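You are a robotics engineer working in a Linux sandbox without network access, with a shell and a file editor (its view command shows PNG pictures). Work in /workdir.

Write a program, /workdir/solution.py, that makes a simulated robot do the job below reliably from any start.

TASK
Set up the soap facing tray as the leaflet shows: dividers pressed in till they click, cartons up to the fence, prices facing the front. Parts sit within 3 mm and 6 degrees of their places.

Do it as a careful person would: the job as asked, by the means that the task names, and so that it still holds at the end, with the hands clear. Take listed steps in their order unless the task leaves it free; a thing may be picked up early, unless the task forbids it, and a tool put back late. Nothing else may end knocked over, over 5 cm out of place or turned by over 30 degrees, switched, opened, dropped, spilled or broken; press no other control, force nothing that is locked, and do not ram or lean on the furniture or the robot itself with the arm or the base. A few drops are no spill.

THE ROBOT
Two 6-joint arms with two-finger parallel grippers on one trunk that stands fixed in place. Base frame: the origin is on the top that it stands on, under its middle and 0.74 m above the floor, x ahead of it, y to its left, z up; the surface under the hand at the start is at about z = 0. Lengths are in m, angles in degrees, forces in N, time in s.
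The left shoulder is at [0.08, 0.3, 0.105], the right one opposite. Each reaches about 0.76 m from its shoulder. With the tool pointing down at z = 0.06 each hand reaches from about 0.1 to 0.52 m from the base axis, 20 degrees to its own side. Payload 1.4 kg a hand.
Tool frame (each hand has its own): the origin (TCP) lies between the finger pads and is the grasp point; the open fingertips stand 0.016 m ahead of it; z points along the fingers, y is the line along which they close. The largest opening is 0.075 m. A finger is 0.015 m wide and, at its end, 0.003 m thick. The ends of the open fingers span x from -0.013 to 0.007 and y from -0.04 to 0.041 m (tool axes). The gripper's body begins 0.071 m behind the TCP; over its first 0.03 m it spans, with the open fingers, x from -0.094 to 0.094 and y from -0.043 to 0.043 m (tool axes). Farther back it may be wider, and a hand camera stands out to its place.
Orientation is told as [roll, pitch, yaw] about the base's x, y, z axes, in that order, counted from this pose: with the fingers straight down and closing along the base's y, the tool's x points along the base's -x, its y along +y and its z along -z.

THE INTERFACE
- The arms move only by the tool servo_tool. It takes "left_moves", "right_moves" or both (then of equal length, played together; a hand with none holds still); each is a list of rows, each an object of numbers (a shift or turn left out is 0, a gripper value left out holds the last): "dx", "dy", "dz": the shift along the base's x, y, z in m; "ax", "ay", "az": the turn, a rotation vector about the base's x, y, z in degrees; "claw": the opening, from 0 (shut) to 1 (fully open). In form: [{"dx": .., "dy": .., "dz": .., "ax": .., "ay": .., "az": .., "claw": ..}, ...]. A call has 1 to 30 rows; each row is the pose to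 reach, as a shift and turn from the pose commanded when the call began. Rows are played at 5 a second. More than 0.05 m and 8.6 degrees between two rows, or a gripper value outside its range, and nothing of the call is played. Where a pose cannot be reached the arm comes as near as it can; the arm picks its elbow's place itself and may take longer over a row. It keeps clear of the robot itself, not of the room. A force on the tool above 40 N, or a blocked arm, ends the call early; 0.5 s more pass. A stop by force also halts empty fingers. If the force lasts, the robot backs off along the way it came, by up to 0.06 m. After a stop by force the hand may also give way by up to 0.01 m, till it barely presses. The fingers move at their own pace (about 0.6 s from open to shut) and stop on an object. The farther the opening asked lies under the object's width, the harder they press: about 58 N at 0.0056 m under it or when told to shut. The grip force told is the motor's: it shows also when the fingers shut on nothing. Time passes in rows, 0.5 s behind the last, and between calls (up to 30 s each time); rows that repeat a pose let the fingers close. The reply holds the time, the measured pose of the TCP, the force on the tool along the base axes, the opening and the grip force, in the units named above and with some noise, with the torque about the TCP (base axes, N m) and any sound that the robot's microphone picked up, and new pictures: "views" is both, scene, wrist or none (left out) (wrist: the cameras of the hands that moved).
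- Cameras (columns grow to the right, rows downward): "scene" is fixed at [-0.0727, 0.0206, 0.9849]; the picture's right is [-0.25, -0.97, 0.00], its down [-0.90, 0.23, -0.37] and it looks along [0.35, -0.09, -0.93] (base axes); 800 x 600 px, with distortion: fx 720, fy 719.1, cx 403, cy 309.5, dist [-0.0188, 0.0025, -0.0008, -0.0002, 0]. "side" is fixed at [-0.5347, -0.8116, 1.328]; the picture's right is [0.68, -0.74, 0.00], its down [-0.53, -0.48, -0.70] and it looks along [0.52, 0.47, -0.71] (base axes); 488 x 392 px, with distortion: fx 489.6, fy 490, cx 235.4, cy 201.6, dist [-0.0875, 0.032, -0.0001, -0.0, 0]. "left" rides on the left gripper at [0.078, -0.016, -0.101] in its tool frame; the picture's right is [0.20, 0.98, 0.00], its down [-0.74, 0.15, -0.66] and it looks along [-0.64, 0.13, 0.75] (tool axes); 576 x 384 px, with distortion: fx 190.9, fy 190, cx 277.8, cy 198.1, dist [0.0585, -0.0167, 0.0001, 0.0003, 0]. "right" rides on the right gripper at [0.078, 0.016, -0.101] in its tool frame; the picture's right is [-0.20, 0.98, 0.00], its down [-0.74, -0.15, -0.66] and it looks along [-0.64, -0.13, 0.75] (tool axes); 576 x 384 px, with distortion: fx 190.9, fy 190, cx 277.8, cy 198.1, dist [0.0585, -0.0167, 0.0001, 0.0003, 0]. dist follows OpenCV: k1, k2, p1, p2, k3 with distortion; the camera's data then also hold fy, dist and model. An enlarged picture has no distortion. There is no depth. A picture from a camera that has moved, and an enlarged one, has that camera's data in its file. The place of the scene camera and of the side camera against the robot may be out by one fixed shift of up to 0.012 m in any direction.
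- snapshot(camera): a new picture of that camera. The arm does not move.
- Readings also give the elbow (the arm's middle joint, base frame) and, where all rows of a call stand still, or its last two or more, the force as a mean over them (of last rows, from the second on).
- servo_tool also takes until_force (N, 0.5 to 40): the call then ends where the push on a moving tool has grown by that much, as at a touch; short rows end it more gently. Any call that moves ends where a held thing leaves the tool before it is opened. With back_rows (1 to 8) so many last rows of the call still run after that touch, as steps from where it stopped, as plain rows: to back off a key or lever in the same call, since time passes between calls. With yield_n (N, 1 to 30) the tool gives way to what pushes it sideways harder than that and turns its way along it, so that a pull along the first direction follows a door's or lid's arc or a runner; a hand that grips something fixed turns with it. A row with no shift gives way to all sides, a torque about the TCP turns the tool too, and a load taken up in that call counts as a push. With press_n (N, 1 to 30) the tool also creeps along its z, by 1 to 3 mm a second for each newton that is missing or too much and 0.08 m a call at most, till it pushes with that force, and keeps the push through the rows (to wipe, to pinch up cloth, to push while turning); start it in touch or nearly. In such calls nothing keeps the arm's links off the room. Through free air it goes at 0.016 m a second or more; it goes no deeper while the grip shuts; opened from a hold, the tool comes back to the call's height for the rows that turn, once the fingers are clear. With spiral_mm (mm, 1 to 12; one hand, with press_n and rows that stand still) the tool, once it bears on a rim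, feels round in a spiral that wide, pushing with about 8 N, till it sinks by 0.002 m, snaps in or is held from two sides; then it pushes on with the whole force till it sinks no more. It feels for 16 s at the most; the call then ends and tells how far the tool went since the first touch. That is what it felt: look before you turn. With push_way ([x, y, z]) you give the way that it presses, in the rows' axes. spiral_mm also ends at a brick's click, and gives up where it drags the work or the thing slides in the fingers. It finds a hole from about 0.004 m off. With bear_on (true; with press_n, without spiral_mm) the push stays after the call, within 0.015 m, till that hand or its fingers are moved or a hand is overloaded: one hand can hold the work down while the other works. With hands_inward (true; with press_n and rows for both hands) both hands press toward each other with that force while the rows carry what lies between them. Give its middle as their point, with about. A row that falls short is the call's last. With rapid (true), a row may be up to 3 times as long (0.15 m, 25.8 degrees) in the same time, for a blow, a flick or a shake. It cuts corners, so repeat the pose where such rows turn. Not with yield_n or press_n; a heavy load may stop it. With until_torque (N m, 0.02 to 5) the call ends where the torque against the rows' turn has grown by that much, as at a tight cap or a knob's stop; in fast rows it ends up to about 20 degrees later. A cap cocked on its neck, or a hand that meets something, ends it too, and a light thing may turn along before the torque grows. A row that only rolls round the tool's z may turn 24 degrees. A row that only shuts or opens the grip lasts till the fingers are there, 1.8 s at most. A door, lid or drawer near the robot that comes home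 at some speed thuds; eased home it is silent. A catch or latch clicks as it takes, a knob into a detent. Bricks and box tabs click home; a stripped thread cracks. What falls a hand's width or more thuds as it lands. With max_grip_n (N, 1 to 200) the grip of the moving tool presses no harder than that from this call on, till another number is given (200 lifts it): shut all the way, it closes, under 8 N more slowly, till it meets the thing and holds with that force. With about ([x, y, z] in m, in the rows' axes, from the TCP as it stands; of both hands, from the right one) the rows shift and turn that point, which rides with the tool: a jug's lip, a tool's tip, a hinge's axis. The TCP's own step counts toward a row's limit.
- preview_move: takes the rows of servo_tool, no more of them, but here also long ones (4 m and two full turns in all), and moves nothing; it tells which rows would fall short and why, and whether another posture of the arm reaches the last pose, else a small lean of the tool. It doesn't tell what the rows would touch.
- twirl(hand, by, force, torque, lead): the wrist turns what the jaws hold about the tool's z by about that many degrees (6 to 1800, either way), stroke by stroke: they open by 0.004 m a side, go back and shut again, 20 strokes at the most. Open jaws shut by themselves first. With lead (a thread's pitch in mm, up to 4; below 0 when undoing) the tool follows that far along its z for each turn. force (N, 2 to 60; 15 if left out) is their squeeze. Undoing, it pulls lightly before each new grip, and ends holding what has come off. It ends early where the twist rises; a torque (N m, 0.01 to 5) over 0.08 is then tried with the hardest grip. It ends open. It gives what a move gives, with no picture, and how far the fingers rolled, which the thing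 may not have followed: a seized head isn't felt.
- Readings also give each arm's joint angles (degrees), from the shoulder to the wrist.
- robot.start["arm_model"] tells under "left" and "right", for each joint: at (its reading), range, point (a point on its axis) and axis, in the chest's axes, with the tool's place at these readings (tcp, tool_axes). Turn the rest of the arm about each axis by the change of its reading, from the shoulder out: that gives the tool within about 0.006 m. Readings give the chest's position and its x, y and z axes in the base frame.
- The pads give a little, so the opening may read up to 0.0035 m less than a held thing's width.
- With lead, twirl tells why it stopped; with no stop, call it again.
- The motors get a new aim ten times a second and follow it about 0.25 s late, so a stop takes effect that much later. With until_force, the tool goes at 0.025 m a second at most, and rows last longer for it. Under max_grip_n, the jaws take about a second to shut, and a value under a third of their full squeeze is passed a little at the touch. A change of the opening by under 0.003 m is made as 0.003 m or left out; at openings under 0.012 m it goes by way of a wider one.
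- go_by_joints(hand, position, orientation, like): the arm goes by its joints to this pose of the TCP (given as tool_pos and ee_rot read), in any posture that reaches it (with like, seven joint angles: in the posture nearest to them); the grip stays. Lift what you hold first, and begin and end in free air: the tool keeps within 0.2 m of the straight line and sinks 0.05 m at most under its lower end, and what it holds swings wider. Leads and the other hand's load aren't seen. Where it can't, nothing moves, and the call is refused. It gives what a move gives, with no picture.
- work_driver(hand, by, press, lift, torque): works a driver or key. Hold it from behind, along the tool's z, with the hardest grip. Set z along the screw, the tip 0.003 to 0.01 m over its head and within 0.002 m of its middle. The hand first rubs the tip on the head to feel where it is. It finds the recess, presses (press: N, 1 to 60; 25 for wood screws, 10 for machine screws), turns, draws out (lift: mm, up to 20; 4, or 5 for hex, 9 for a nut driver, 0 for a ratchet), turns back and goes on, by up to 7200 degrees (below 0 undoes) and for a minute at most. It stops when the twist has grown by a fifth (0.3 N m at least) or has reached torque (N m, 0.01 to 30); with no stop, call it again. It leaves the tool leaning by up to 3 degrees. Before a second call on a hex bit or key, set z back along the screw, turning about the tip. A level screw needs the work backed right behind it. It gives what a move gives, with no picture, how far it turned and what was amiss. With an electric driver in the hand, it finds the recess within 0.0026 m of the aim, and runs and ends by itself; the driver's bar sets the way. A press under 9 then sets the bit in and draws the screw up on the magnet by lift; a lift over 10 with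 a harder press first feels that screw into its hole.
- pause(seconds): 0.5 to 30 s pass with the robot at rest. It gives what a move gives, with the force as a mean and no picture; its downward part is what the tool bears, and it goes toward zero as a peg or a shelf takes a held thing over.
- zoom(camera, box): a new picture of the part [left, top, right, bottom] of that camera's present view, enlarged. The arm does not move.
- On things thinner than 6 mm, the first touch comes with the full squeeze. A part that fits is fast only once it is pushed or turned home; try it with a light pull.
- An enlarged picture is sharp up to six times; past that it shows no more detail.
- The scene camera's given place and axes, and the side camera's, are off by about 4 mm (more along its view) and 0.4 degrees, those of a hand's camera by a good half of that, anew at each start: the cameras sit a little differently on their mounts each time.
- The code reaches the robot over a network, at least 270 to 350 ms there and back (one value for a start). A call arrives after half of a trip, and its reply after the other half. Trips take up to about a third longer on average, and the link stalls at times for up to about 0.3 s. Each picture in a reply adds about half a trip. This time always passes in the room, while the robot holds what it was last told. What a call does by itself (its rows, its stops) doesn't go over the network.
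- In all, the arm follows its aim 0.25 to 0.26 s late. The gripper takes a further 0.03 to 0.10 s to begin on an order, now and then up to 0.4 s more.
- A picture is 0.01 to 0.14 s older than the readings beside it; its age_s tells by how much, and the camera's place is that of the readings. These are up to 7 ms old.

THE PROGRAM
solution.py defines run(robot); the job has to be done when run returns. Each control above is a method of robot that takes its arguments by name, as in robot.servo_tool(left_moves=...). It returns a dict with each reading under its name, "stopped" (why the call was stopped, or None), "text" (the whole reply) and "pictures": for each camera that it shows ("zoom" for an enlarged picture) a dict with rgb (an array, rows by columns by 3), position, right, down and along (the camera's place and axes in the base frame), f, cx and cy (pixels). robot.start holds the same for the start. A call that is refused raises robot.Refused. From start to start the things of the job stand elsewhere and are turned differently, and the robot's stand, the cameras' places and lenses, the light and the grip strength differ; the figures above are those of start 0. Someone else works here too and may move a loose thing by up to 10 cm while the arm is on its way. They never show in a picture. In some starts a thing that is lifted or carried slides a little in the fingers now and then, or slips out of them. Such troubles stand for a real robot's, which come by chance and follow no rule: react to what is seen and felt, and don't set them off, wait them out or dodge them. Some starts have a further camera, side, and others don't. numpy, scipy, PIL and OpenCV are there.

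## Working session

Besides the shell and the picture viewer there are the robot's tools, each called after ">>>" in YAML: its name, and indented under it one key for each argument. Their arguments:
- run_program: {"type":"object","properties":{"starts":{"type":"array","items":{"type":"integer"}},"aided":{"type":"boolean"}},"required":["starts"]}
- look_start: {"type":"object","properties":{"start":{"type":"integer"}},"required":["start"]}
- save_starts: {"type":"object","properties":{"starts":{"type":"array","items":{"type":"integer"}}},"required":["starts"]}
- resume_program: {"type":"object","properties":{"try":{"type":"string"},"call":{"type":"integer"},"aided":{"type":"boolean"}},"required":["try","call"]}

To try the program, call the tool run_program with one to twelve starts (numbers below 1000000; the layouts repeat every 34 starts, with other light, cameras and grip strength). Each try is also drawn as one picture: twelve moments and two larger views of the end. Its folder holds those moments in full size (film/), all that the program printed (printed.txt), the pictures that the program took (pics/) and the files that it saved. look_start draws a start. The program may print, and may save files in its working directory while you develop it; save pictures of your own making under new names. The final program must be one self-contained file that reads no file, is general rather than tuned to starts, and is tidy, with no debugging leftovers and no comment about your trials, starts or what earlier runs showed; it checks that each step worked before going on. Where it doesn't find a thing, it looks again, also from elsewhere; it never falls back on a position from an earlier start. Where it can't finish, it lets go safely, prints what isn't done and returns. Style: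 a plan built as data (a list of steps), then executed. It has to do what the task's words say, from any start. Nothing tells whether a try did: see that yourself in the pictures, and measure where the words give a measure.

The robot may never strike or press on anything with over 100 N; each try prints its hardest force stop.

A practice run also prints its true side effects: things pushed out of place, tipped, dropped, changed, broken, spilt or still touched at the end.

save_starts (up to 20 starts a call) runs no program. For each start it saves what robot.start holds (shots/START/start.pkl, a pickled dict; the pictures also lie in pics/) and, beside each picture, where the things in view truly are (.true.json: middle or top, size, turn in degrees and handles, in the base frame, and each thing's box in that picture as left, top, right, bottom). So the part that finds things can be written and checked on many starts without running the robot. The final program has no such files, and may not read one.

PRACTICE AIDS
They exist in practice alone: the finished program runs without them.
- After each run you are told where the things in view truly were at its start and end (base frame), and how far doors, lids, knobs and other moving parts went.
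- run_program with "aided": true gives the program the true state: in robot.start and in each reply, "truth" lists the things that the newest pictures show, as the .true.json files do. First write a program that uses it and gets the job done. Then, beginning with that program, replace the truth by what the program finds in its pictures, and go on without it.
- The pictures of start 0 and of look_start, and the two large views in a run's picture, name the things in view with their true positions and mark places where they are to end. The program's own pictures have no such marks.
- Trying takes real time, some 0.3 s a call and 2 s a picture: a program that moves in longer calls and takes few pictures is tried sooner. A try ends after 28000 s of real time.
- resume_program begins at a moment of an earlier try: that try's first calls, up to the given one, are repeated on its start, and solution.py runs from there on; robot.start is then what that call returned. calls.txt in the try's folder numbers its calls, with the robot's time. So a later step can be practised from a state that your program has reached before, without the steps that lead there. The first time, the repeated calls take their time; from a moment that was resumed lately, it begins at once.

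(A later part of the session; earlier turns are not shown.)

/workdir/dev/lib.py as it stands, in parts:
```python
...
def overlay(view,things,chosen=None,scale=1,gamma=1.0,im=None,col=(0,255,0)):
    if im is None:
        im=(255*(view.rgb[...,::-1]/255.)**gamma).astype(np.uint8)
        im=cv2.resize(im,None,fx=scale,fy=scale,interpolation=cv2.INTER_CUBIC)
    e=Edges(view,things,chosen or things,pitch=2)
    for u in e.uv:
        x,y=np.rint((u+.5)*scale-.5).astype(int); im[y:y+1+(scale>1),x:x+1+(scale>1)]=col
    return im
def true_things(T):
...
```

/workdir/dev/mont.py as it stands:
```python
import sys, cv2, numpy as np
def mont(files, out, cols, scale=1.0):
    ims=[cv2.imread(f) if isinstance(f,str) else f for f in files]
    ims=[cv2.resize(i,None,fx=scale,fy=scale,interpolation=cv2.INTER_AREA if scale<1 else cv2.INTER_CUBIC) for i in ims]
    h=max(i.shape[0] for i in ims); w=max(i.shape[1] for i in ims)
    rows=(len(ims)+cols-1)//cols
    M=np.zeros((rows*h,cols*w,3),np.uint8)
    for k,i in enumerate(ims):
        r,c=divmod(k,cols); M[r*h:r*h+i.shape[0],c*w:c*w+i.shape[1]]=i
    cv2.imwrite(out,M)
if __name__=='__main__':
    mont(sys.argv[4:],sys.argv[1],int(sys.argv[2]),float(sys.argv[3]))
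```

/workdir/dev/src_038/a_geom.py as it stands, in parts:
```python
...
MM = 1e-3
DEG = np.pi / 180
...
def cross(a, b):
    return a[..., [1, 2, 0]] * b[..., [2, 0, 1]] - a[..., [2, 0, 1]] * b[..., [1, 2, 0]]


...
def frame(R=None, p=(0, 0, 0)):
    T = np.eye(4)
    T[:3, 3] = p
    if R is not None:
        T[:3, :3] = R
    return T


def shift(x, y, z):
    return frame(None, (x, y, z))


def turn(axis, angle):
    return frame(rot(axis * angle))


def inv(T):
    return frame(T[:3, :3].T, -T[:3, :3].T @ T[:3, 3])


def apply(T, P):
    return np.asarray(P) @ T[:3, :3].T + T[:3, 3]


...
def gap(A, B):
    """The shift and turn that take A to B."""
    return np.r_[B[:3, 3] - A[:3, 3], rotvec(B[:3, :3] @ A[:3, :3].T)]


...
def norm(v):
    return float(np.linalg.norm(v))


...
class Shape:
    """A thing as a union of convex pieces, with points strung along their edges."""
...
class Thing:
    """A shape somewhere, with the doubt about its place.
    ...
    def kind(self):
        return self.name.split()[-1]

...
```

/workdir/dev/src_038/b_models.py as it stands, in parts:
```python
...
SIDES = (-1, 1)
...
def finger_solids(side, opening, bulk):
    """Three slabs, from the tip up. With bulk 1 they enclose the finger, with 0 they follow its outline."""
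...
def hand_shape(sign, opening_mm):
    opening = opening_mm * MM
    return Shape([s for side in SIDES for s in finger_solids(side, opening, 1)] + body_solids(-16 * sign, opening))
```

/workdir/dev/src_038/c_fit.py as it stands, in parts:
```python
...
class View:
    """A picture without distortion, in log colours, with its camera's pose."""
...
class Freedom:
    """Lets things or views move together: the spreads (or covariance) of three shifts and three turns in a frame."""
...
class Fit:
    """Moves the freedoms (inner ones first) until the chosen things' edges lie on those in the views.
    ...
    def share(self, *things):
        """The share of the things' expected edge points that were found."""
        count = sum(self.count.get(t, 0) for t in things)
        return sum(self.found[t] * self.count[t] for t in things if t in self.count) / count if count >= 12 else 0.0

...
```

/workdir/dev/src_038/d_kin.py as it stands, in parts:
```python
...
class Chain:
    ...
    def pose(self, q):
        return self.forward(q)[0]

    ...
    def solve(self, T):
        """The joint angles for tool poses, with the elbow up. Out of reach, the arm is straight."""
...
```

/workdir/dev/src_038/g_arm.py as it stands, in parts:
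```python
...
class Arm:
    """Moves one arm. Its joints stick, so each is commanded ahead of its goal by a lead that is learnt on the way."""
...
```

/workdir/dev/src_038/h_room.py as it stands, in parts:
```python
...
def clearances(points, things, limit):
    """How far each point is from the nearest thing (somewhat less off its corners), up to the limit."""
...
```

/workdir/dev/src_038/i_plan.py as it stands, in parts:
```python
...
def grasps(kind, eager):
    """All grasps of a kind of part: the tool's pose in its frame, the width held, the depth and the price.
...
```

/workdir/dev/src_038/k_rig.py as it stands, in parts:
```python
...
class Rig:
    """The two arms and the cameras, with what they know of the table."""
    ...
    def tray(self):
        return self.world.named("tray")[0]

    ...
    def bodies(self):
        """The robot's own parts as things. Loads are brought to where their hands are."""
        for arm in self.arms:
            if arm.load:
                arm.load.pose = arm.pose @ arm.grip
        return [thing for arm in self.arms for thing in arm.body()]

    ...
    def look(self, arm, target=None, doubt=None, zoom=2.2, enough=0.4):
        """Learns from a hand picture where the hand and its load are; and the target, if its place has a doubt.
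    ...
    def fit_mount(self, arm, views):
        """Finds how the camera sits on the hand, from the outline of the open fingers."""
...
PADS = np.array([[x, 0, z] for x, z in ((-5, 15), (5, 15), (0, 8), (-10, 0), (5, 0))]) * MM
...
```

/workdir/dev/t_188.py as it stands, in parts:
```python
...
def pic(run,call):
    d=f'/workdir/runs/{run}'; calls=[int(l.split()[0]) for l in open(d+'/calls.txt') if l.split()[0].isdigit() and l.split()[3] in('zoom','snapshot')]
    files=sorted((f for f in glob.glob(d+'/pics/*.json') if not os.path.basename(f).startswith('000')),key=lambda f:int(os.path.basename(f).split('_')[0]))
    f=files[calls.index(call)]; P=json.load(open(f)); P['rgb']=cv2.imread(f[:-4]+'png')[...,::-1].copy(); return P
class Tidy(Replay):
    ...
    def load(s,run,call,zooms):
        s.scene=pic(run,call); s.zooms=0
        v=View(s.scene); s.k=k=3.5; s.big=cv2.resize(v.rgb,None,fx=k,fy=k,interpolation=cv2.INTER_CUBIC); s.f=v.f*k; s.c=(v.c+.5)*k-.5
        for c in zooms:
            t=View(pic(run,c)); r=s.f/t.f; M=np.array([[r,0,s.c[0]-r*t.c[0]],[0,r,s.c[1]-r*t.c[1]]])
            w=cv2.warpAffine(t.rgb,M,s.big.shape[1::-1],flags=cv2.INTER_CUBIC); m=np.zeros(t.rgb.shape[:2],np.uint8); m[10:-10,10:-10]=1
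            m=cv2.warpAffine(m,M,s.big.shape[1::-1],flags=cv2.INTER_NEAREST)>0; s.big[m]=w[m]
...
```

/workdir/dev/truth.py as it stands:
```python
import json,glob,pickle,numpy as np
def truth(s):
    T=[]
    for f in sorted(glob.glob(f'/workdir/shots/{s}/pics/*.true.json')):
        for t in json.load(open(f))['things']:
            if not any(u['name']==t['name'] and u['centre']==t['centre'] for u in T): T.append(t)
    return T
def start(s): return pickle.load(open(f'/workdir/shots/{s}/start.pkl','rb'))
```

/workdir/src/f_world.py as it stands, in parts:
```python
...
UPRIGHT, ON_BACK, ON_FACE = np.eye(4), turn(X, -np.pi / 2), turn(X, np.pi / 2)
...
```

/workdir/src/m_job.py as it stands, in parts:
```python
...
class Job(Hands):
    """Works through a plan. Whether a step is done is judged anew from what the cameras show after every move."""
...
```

```bash
cd /workdir/dev; export OMP_NUM_THREADS=1; cat > t_231.py <<'EOF'
from t_188 import *
import os
run='038_start231'
S=start(27); TT=true_things([t for t in truth(27) if 'base' in t['name'] or 'carton' in t['name']]); tray=TT[0]
arm=Arm(None,S,'left')
d0=Thing('divider',tray.pose@shift(0.105,0.0034,0.033))
P0=json.load(open(f'/workdir/runs/{run}/pics/000_left.json')) if os.path.exists(f'/workdir/runs/{run}/pics/000_left.json') else None
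def setup(c):
    v=View(pic(run,c)); q=arm.chain.solve(v.given@inv(arm.given_mount)); v.pose=v.given
    hand=Thing('hand',v.pose@inv(arm.mount),hand_shape(1,3))
    things=TT+[d0,hand]
    for k in range(2):
        f=Freedom([v,hand],shift(*hand.place),np.array([8*MM]*3+[2.5*DEG]*3)/(1+2*k)); fit=Fit([v],things,[tray,d0],[f],tries=15,hops=25*(k==0))
    return v,hand,things,fit.share(tray)
ims=[]
for c in map(int,sys.argv[2:]):
    v,hand,things,sh=setup(c); print(c,'tray share',sh, 'hand in tray',np.round(apply(inv(tray.pose),hand.place)*1000,1),np.round(hand.pose[2,:3],2))
    res=[]
    base=inv(frame(np.array([cross(X,-Z),X,-Z]).T,(0,0,0)))
    for x in np.arange(-45,46,9):
      for z in np.arange(0,36,7):
        for a in range(-60,61,15):
            t=Thing('divider',hand.pose@shift(x*MM,0,z*MM)@turn(Y,a*DEG)@base)
            if clearances(apply(hand.pose,PADS),[t],0.01).min()>2.5*MM: continue
            e=Fit([v],things+[t],[t],[Freedom([t],hand.pose,Rig.SLIP_DOUBT)],tries=3)
            g=inv(hand.pose)@t.pose
            res.append((round(e.share(t),2),e.count.get(t,0),round(e.score,1),np.round(g[:3,3]*1000,1),round(np.degrees(np.arctan2(-g[0,2],-g[2,2])),1),np.round(gap(UPRIGHT,inv(tray.pose@shift(.035,.0034,.033))@t.pose)[:3]*1000,1),round(np.degrees(np.arccos(t.pose[2,2])),1),t))
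    res.sort(key=lambda r:-r[2]); seen=[]
    for r in res:
        if any(norm(r[3]-s[3])<4 and abs(r[4]-s[4])<6 for s in seen): continue
        seen.append(r); print('   ',r[:-1])
        if len(seen)>7: break
    ims+=[overlay(v,things+[s[-1]],[s[-1]]) for s in seen[:2]]
cv2.imwrite('../v/a.png',np.vstack([np.hstack(ims[k:k+2]) for k in range(0,len(ims),2)]))
EOF
time python t_231.py x 55 91 97
```

```text
55 tray share 0.8829596412556053 hand in tray [106.  -19.   69.1] [-0.49  0.21 -0.84]
    (0.37, 78, 14.3, array([-1.7,  0. , -2. ]), np.float64(5.4), array([ 71.6, -22.2,  38.6]), np.float64(27.6))
    (0.25, 106, 12.2, array([ 37. ,   0.2, -10.6]), np.float64(50.7), array([ 56.1, -56.7,  26.9]), np.float64(23.8))
    (0.35, 56, 10.3, array([ 0.8,  0. , 20. ]), np.float64(4.5), array([ 70.6, -12.3,  18.8]), np.float64(28.3))
    (0.34, 62, 10.0, array([ 0.5, -0. , 15.8]), np.float64(5.9), array([ 70.7, -14.3,  22.4]), np.float64(27.1))
    (0.28, 79, 9.7, array([-1.2,  0.1,  3.8]), np.float64(4.9), array([ 71.4, -19.4,  33.5]), np.float64(28.0))
    (0.18, 108, 8.2, array([26.7, -0. , 21.9]), np.float64(-31.5), array([ 60.3, -31.4,   4.4]), np.float64(62.5))
    (0.24, 65, 7.8, array([-1.,  0., 12.]), np.float64(-12.0), array([ 71.3, -15.1,  26.4]), np.float64(43.6))
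    (0.15, 106, 7.4, array([35.8, -0. , 22.9]), np.float64(-17.7), array([ 56.7, -37.8,  -0.9]), np.float64(49.1))
91 tray share 0.8356500408830744 hand in tray [ 31.7   2.1 149.3] [-0.41 -0.08 -0.91]
    (0.69, 52, 23.6, array([ 1.9, -0.1, 21.7]), np.float64(18.7), array([-1.6,  5.8, 95.8]), np.float64(6.9))
    (0.63, 58, 23.5, array([31.2, -0.1, 35.8]), np.float64(-69.9), array([  0.2, -15.3,  71.1]), np.float64(93.9))
    (0.29, 110, 16.6, array([31.1, -0.2, 12.5]), np.float64(-24.6), array([ -1.2, -24.7,  92.3]), np.float64(48.8))
    (0.32, 109, 16.3, array([32. ,  0.2, 17. ]), np.float64(-26.4), array([ -1.4, -23.6,  87.9]), np.float64(50.6))
    (0.31, 99, 14.9, array([16.5,  0. ,  8.7]), np.float64(-21.0), array([ -2.2, -12.9, 101.7]), np.float64(45.2))
    (0.31, 89, 14.9, array([27.7, -0. , 13.8]), np.float64(16.4), array([ -1.5, -21. ,  92.6]), np.float64(8.7))
    (0.34, 103, 14.5, array([20.8,  0. , 11.7]), np.float64(-23.9), array([ -1.9, -15.6,  97.2]), np.float64(48.0))
    (0.68, 40, 14.3, array([ 0.4,  0.2, 25.5]), np.float64(24.2), array([-1.7,  8.7, 93. ]), np.float64(4.3))
97 tray share 0.8746621621621622 hand in tray [37.4 -8.1 82.5] [-0.28 -0.03 -0.96]
    (0.85, 55, 33.7, array([ 1.9, -0.1, 21.9]), np.float64(19.4), array([ 3. , -7.2, 28. ]), np.float64(3.7))
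    (0.75, 62, 33.5, array([31.4, -0.2, 35.6]), np.float64(-69.6), array([  3.7, -31.8,   6.7]), np.float64(85.7))
    (0.56, 92, 25.0, array([36.2, -0.1, 11.5]), np.float64(10.7), array([  3.1, -43.1,  28.5]), np.float64(5.6))
    (0.52, 100, 23.0, array([45.1, -0.1, 10.6]), np.float64(11.2), array([  3.1, -51.9,  27. ]), np.float64(5.0))
    (0.47, 93, 21.5, array([28.1, -0.1, 13.1]), np.float64(10.2), array([  3. , -34.9,  29.2]), np.float64(6.0))
    (0.52, 98, 21.3, array([49.5, -0. , 10.2]), np.float64(9.4), array([  3.1, -56.2,  26.1]), np.float64(6.8))
    (0.51, 70, 21.2, array([26. , -0. , 23.1]), np.float64(-65.4), array([  3.2, -30. ,  20.1]), np.float64(81.4))
    (0.8, 63, 18.3, array([ 6.4, -0.6, 20.9]), np.float64(25.0), array([  3.6, -11.8,  27.7]), np.float64(9.2))
real	0m24.502s
user	0m24.396s
sys	0m0.144s
```

View /workdir/v/a.png

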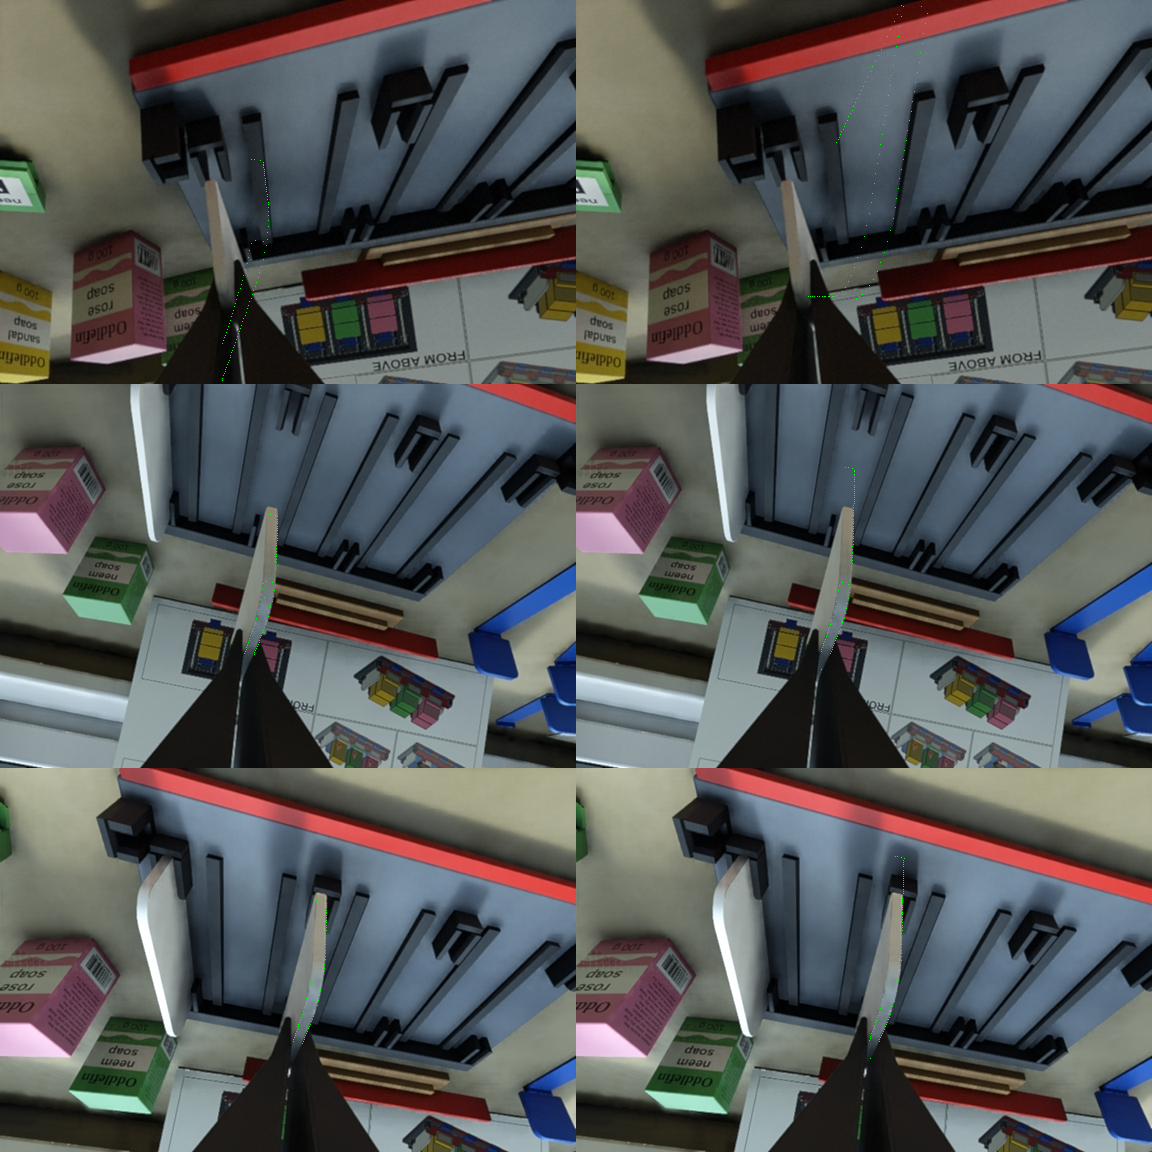

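```bash
cd /workdir/dev; export OMP_NUM_THREADS=1; cat > t_231b.py <<'EOF'
from t_188 import *
run='038_start231'
class R:
    class Refused(Exception): pass
    start=start(27); n=0
    def zoom(s,camera,box): return {'pictures':{'zoom':pic(run,s.n)},'stopped':None,'text':''}
robot=R(); J=Job(robot); arm=J.arms[0]
TT=true_things([t for t in truth(27)]); tray=TT[0]
TT=[t for t in TT if t.name!='divider']
d0=Thing('divider',tray.pose@shift(0.105,0.0034,0.033)); 
def at(c):
    robot.n=c; v=View(pic(run,c)); arm.q=arm.chain.solve(v.given@inv(arm.given_mount)); return v
def loglook(rig,arm,view,things,fit,seen):
    k=(1e3,)*3+(57.3,)*3
    print('look',robot.n,'OK' if seen else 'FAILED',' '.join(f'{t.kind[:3]}:{fit.share(t):.2f}/{fit.count.get(t,0)}' for t in fit.chosen),'hand',np.round(fit.freedoms[-1].change*k,1))
    IM.append(overlay(view,things,fit.chosen))
IM=[]
import lib; lib.loglook=loglook; lib.trace=print
v=at(2); arm.opening=0.075; J.fit_mount(arm,[v])
J.world.things=TT
for c in (20,22,24): at(c); J.look(arm,tray,zoom=1.3,enough=0.7)
J.world.things=TT+[d0]
load=Thing('divider',np.eye(4)); J.world.things.append(load); arm.load=load; arm.opening=0.003
at(97)
G=[g for g in grasps('divider',False) if g[1]<0.005 and g[0][2,2]<0]
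want=tray.pose
place=float(sys.argv[2]) if len(sys.argv)>2 else 0
g=min(G,key=lambda g:norm(gap(want@g[0],arm.pose)[3:])+abs(g[0][1,3]-place*MM))
print('nominal',np.round(inv(g[0])[:3,3]*1000,1),np.round(g[0][:3,:3],2).tolist())
arm.grip=arm.first_grip=inv(g[0]); IM.clear()
seat=tray.pose@shift(.035,.0034,.033)
for c in (84,85,91,94,97):
    at(c); ok=J.look(arm,tray); J.bodies()
    print('   grip',np.round(arm.grip[:3,3]*1000,1),np.round(gap(arm.first_grip,arm.grip)[3:]/DEG,1),'load vs seat',np.round(gap(UPRIGHT,inv(seat)@load.pose)*(1e3,1e3,1e3,57,57,57),1))
while len(IM)%2: IM.append(IM[0]*0)
cv2.imwrite('../v/a.png',np.vstack([np.hstack(IM[k:k+2]) for k in range(0,len(IM),2)]))
EOF
time python t_231b.py x 0
```

```text
mount left 0.37 [ 0.4 -2.2 -0.5  8.8 -2.1 -4.3]
look 20 OK fen:0.79/197 car:0.83/55 sle:0.85/56 car:0.77/65 tra:0.92/1179 hand [12.6 -3.9 -6.6  3.4 -3.5 -2.3]
look 22 OK sle:0.89/93 fen:0.66/107 sle:0.85/113 car:0.97/121 tra:0.90/1359 hand [-3.2  3.5 -2.3  0.1  0.5 -0.3]
look 24 OK fen:0.77/238 car:0.75/81 car:0.87/67 tic:0.74/62 tra:0.93/1133 hand [ 0.6 -4.6  0.4 -0.5 -0.3  0.1]
nominal [ 3.6  0.  14.6] [[0.0, -1.0, 0.0], [-0.94, -0.0, 0.34], [-0.34, -0.0, -0.94]]
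   slip? 0.28 [0.32 0.64 0.15 0.25 0.11] [  0.6  11.4 -12.3   3.9  -0.1   0. ]
SLID
look 84 OK div:1.00/100 car:0.98/177 fen:0.63/160 car:0.99/145 tra:0.85/1450 div:0.28/54 hand [ 1.9  5.6  2.1  0.3  0.5 -0. ]
   grip [-2.9 -0.8 30.4] [ 0.1 -4.   0.1] load vs seat [-0.9 14.5 91.3  8.4 -3.8 -0.2]
   slip? 0.27 [0.7  0.59 0.17 0.28 0.16] [  0.7  12.1 -12.2   4.2  -0.2  -0. ]
SLID
look 85 OK div:1.00/95 fen:0.67/153 car:0.96/186 car:0.97/139 tra:0.86/1406 div:0.27/49 hand [ 0.1  0.1 -0.  -0.   0.  -0. ]
   grip [-3.2 -0.9 30.5] [ 0.2 -4.2  0.1] load vs seat [-0.9 14.9 91.2  8.6 -3.9 -0.3]
   slip? 0.27 [0.65 0.65 0.1  0.15 0.27] [  0.8  12.1 -13.    2.   -0.1  -0.1]
SLID
look 91 OK div:1.00/101 fen:0.69/160 car:0.99/164 car:0.99/145 tra:0.84/1477 div:0.27/52 hand [-0.1 -0.1  0.1 -0.   0.  -0. ]
   grip [-3.2 -0.9 31.1] [ 0.3 -2.2  0.1] load vs seat [-3.3 14.3 89.1  6.2 -4.1 -0.2]
   slip? 0.32 [0.84 0.78 0.13 0.7  0.13] [  1.1  10.8 -13.5   0.4  -0.5   0.1]
SLID
look 94 OK div:0.96/101 fen:0.73/107 car:0.97/183 car:0.96/153 tra:0.90/1720 div:0.32/58 hand [-1.1 -0.6 -1.3  0.3 -0.1 -0.1]
   grip [-2.7 -1.1 31.3] [ 0.3 -0.9  0. ] load vs seat [ 1.6 -2.6 13.9 -5.2  0.2 -0.1]
   slip? 0.28 [0.85 0.82 0.23 0.54 0.12] [  1.1  11.8 -12.6   0.4  -0.4   0. ]
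SLID
look 97 OK div:0.94/104 fen:0.74/124 car:0.99/179 car:0.95/162 tra:0.90/1732 div:0.28/61 hand [-0.1 -0.2 -0.1 -0.   0.   0. ]
   grip [-2.2 -1.3 30.7] [ 0.3  0.1 -0. ] load vs seat [ 1.4 -0.7 20.3 -4.1 -1.3 -0.2]
real	0m5.131s
user	0m5.041s
sys	0m0.095s
```

View /workdir/v/a.png

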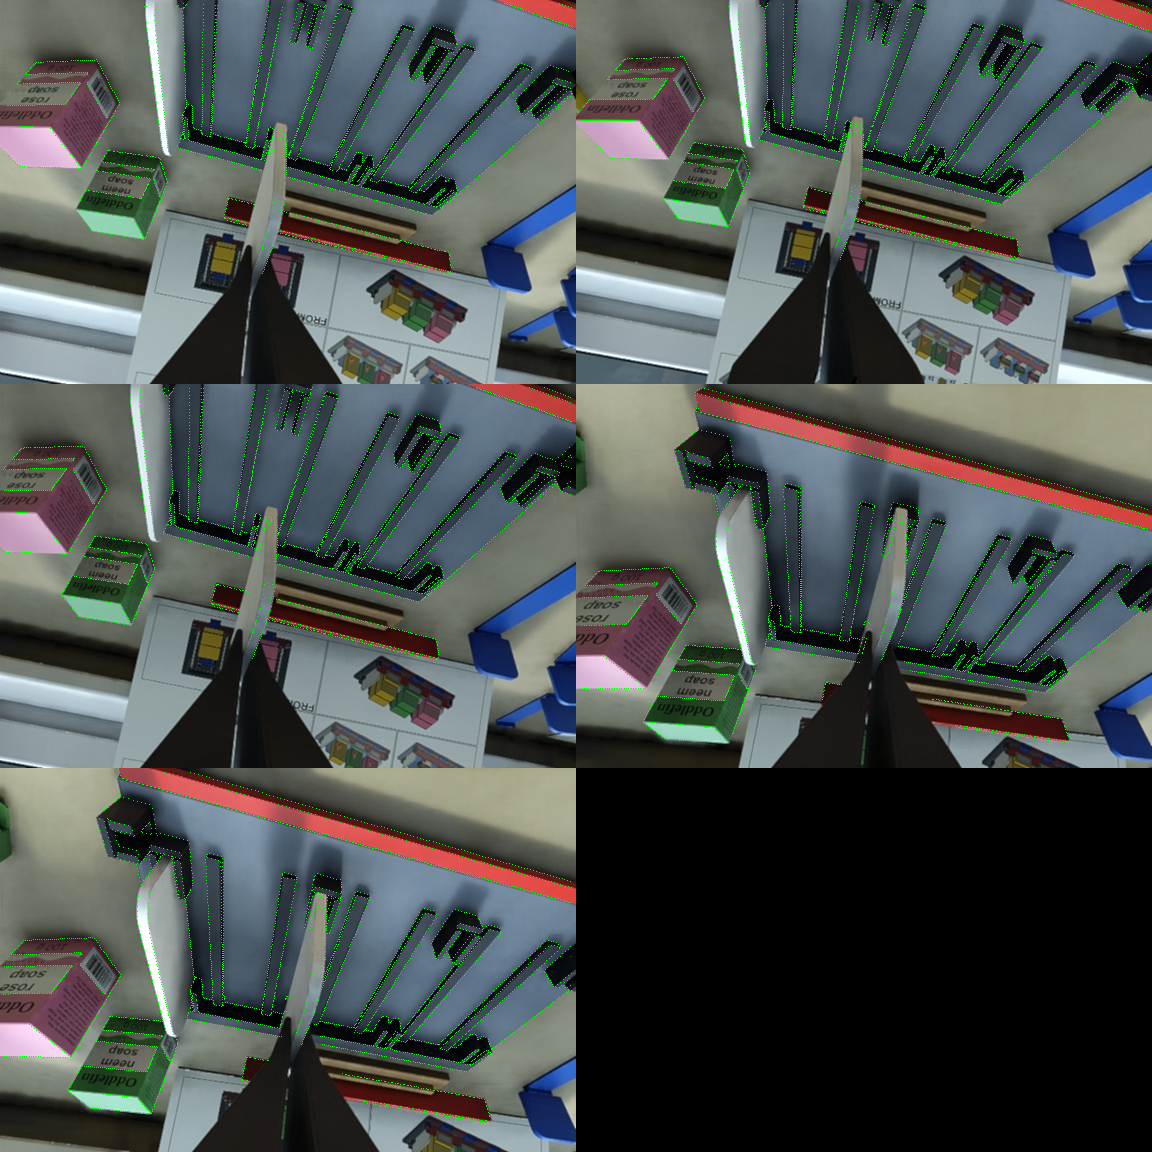

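```bash
cd /workdir/dev; export OMP_NUM_THREADS=1; cat > t_231c.py <<'EOF'
from t_188 import *
run='038_start231'
arm=Arm(None,start(27),'left'); IM=[]
for c,o in ((2,.075),(20,.075),(22,.075),(24,.075),(74,.022),(76,.022),(84,.003),(97,.003)):
    v=View(pic(run,c))
    fingers = Thing("fingers", shift(0, 0, 1), Shape([s for side in SIDES for s in finger_solids(side, o, 0)]))
    v.pose=fingers.pose@arm.given_mount
    fit = Fit([v], [fingers], [fingers], [Freedom([v], v.pose, [2 * MM] * 3 + [0.25 * DEG] * 3)], tries=10)
    print(c,round(fit.share(fingers),2),fit.count.get(fingers),np.round(gap(arm.given_mount, inv(fingers.pose) @ v.pose) * 1000, 1))
    IM.append(overlay(v,[fingers],gamma=0.5))
cv2.imwrite('../v/a.png',np.vstack([np.hstack(IM[k:k+2]) for k in range(0,len(IM),2)]))
EOF
python t_231c.py x x; grep -h "\] mount" ../runs/03[3-7]_*/trace.txt | awk '{print $4}' | sort -n | tr '\n' ' '; grep -n "def finger_solids" -A14 ../src/b_models.py
```

```text
2 0.37 243 [ 0.4 -2.2 -0.5  8.8 -2.1 -4.3]
20 0.74 194 [-5.   1.9  9.   0.7 -3.3  0.3]
22 0.7 194 [-5.1  1.8  9.5 -0.3 -3.1 -0.3]
24 0.81 180 [-5.1  1.9  9.3 -0.3 -3.3  0.6]
74 0.56 48 [-3.   1.5  0.8 -0.6 -0.6  1. ]
76 0.74 81 [-5.3  2.2  8.3  4.1  1.5  1.8]
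84 0.79 128 [-2.3  1.7  2.9  1.1  0.5  4.8]
97 0.67 124 [-1.9  1.6  2.1  0.9  1.5  5.5]
0.42 0.43 0.43 0.44 0.46 0.46 0.48 0.48 0.49 0.49 0.5 0.51 0.51 0.52 0.52 0.52 0.52 0.53 0.53 0.54 0.54 0.54 0.55 0.56 0.57 0.57 0.57 0.57 0.57 0.58 0.58 0.58 0.58 0.58 0.58 0.58 0.59 0.59 0.59 0.59 0.59 0.6 0.6 0.6 0.6 0.6 0.61 0.61 0.61 0.62 0.62 0.62 0.62 0.63 0.63 0.63 0.64 0.64 0.64 0.65 0.65 0.65 0.66 0.66 0.66 0.67 0.67 0.68 0.68 0.68 0.68 0.69 0.69 0.7 0.7 0.72 93:def finger_solids(side, opening, bulk):
94-    """Three slabs, from the tip up. With bulk 1 they enclose the finger, with 0 they follow its outline."""
95-    levels = ((16, 5.5, -6, 0, 2.85, 3), (-8, 6.3, -24.7 - 5 * bulk, 0.05, 6.2, 7.5),
96-              (-32, 8, -45.7 - 8 * bulk, 2.3, 14, 17), (-50, 8, -73 - 22 * bulk, 3, 21.6, 32))
97-    rings = [[(x, side * (opening / 2 / MM + y), z) for x, outer in ((front, 1), (back, 0.8 + 0.2 * bulk))
98-              for y in (inner, inner + outer * ((thick if bulk else thin) - inner))]
99-             for z, front, back, inner, thin, thick in levels]
100-    return [Solid(rings[k] + rings[k + 1], "finger") for k in range(3)]
101-
102-
103-def body_solids(camera_y, opening):
104-    """The gripper's body, its wrist, and the camera on its stalk."""
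105-    wide = max(50, opening / 2 / MM + 33)
106-    ring = [(-46 + 44 * np.cos(t), 44 * np.sin(t)) for t in np.arange(8) * np.pi / 4]
107-    stalk = [(x, y + s * 11, z + t * 13) for x, y, z in ((-20, 0, -128), (70, camera_y, -113)) for s in SIDES for t in SIDES]
```

View /workdir/v/a.png

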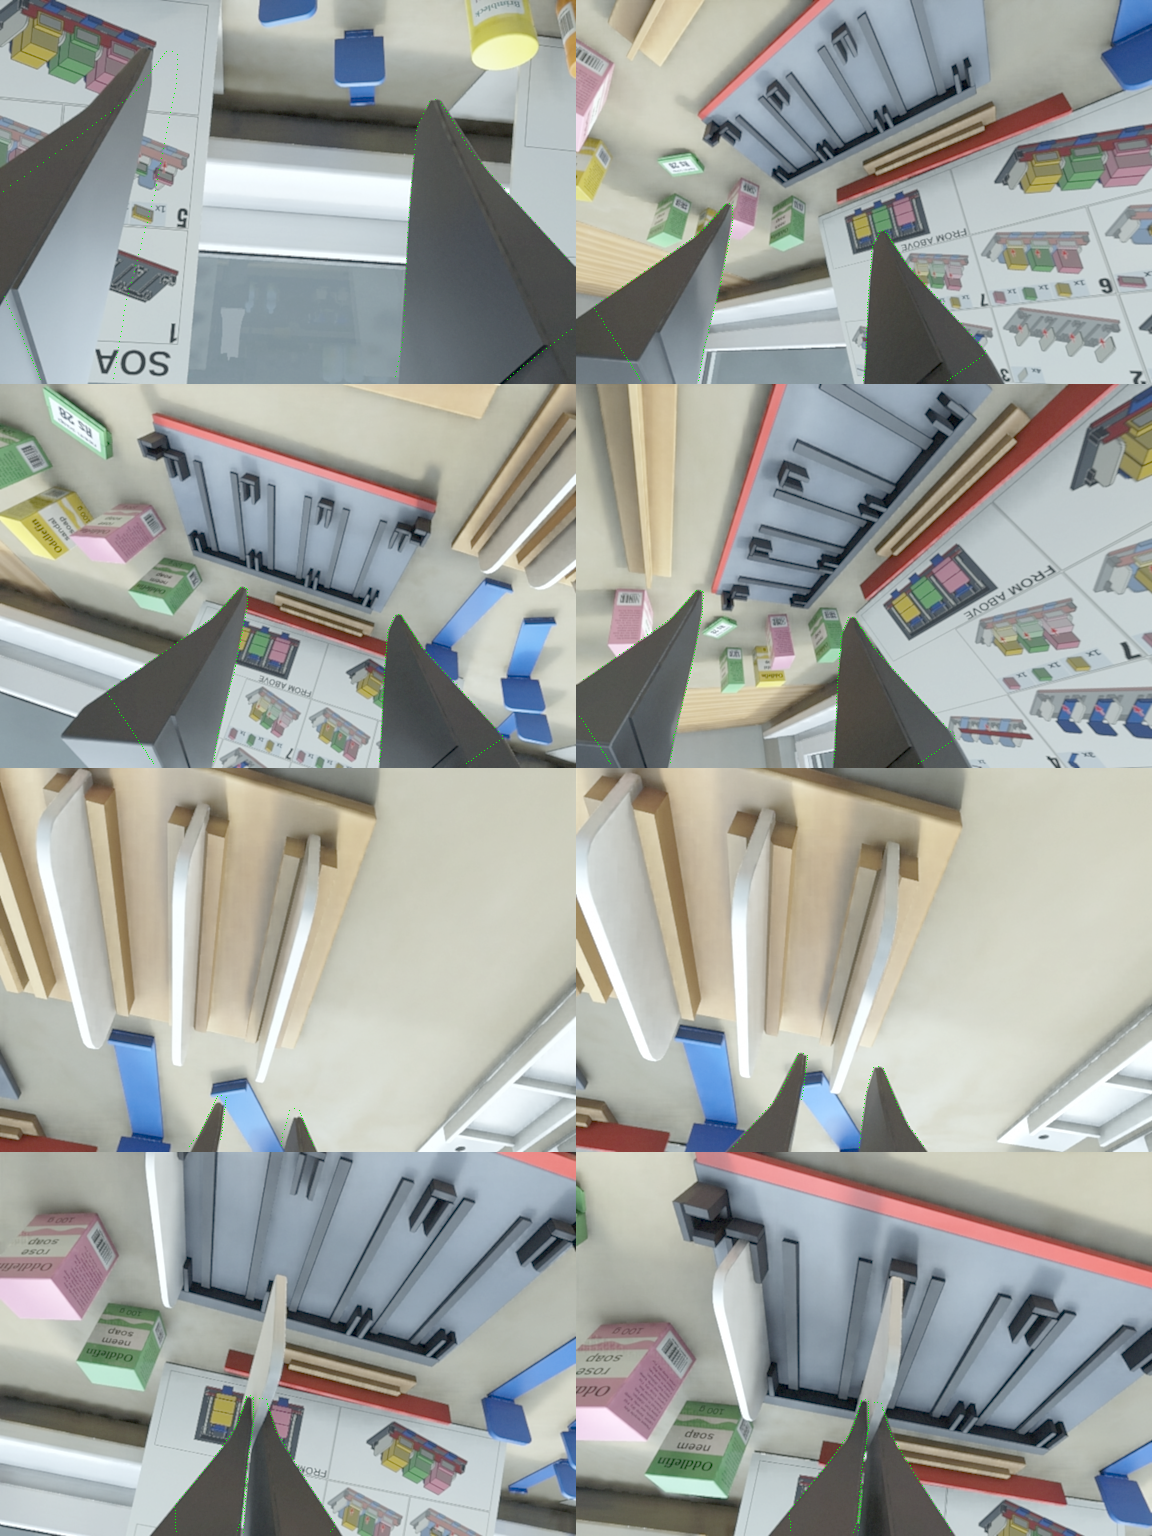

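```bash
cd /workdir/dev; export OMP_NUM_THREADS=1; sed -n 1,48p ../src/c_fit.py; cat > t_mount.py <<'EOF'
from t_188 import *
ARMS={h:Arm(None,start(27),h) for h in('left','right')}
def pics(run):
    d=f'/workdir/runs/{run}'
    files=sorted((f for f in glob.glob(d+'/pics/*.json')),key=lambda f:(int(os.path.basename(f).split('_')[0]),f))
    return files
def load(f):
    P=json.load(open(f)); P['rgb']=cv2.imread(f[:-4]+'png')[...,::-1].copy(); return P
if __name__=='__main__':
    for f in pics('038_start231')[:26]: P=json.load(open(f)); print(os.path.basename(f),{k:P[k] for k in P if k in('f','position','camera','name','width','height')})
EOF
python t_mount.py
```

```text
# ---------------------------------------------------------------- pictures

class View:
    """A picture without distortion, in log colours, with its camera's pose."""

    def __init__(self, picture):
        rgb = picture["rgb"]
        self.f, self.c = float(picture["f"]), np.array([picture["cx"], picture["cy"]], float)
        if "dist" in picture:
            lens = np.array([[self.f, 0, self.c[0]], [0, picture["fy"], self.c[1]], [0, 0, 1]])
            plain = np.array([[self.f, 0, self.c[0]], [0, self.f, self.c[1]], [0, 0, 1]])
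            maps = cv2.initUndistortRectifyMap(lens, np.array(picture["dist"], float), None, plain,
                                               rgb.shape[1::-1], cv2.CV_32FC1)
            rgb = cv2.remap(rgb, *maps, cv2.INTER_CUBIC, borderMode=cv2.BORDER_REPLICATE)
        self.rgb = rgb
        self.size = np.array(rgb.shape[1::-1])
        self.soft = cv2.GaussianBlur(rgb.astype(np.float32), (0, 0), 0.7)
        axes = np.array([picture["right"], picture["down"], picture["along"]], float).T
        u, _, vt = np.linalg.svd(axes)
        self.given = frame(u @ vt, picture["position"])
        self.pose = self.given

    def from_above(self):
        """What the camera would show of this view if it looked straight down."""
        above = View({"rgb": np.zeros((720, 720, 3), np.uint8), "f": 170, "cx": 360, "cy": 360,
                      "right": -Y, "down": -X, "along": -Z, "position": self.pose[:3, 3]})
        uv, ahead = self.project(self.pose[:3, 3] + above.rays(np.indices((720, 720))[::-1].transpose(1, 2, 0)))
        above.soft = np.maximum(self.colours(uv), 1) * (self.inside(uv) & (ahead > 0))[..., None]
        above.rgb = above.soft.astype(np.uint8)
        return above

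    def project(self, P):
        C = (np.asarray(P) - self.pose[:3, 3]) @ self.pose[:3, :3]
        return self.f * C[..., :2] / np.maximum(C[..., 2:], 1e-3) + self.c, C[..., 2]

    def rays(self, uv):
        xy = (uv - self.c) / self.f
        return np.concatenate([xy, np.ones_like(xy[..., :1])], -1) @ self.pose[:3, :3].T

    def at_height(self, uv, z):
        d = self.rays(np.asarray(uv, float))
        return self.pose[:3, 3] + d * (z - self.pose[2, 3]) / d[..., 2:]

    def inside(self, uv, margin=2):
        return ((uv > margin) & (uv < self.size - 1 - margin)).all(-1)

    def colours(self, uv):
000_left.json {'position': [0.3202, 0.2795, 0.2157], 'f': 190.9}
000_right.json {'position': [0.3225, -0.2823, 0.2226], 'f': 190.9}
000_scene.json {'position': [0.1276, 0.0979, 1.0787], 'f': 645.1}
000_side.json {'position': [0.6872, 0.6499, 0.7865], 'f': 342.4}
002_zoom.json {'position': [0.2439, 0.2802, 0.2674], 'f': 475.6}
006_zoom.json {'position': [0.245, -0.2826, 0.2738], 'f': 475.9}
009_scene.json {'position': [0.1276, 0.0979, 1.0787], 'f': 645.1}
010_zoom.json {'position': [0.1276, 0.0979, 1.0787], 'f': 2108.9}
011_zoom.json {'position': [0.1276, 0.0979, 1.0787], 'f': 2251.6}
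012_zoom.json {'position': [0.1276, 0.0979, 1.0787], 'f': 2244.2}
013_zoom.json {'position': [0.1276, 0.0979, 1.0787], 'f': 2249.9}
015_zoom.json {'position': [0.1276, 0.0979, 1.0787], 'f': 2219.3}
016_zoom.json {'position': [0.1276, 0.0979, 1.0787], 'f': 2244.2}
017_zoom.json {'position': [0.1276, 0.0979, 1.0787], 'f': 2227.3}
018_zoom.json {'position': [0.1276, 0.0979, 1.0787], 'f': 2246.6}
019_zoom.json {'position': [0.1276, 0.0979, 1.0787], 'f': 2249.1}
021_zoom.json {'position': [0.1276, 0.0979, 1.0787], 'f': 2246.6}
026_zoom.json {'position': [0.2435, 0.0747, 0.2563], 'f': 254.1}
029_zoom.json {'position': [0.2292, 0.0588, 0.2501], 'f': 254.9}
031_zoom.json {'position': [0.2665, 0.1163, 0.2096], 'f': 251.4}
037_zoom.json {'position': [0.2373, -0.1144, 0.2584], 'f': 254.2}
040_zoom.json {'position': [0.2898, -0.1832, 0.2322], 'f': 255.4}
042_zoom.json {'position': [0.2485, -0.0526, 0.2185], 'f': 252.2}
046_scene.json {'position': [0.1276, 0.0979, 1.0787], 'f': 645.1}
050_zoom.json {'position': [0.1526, 0.1671, 0.1719], 'f': 430.2}
053_zoom.json {'position': [0.1563, 0.1716, 0.1416], 'f': 428.8}
```

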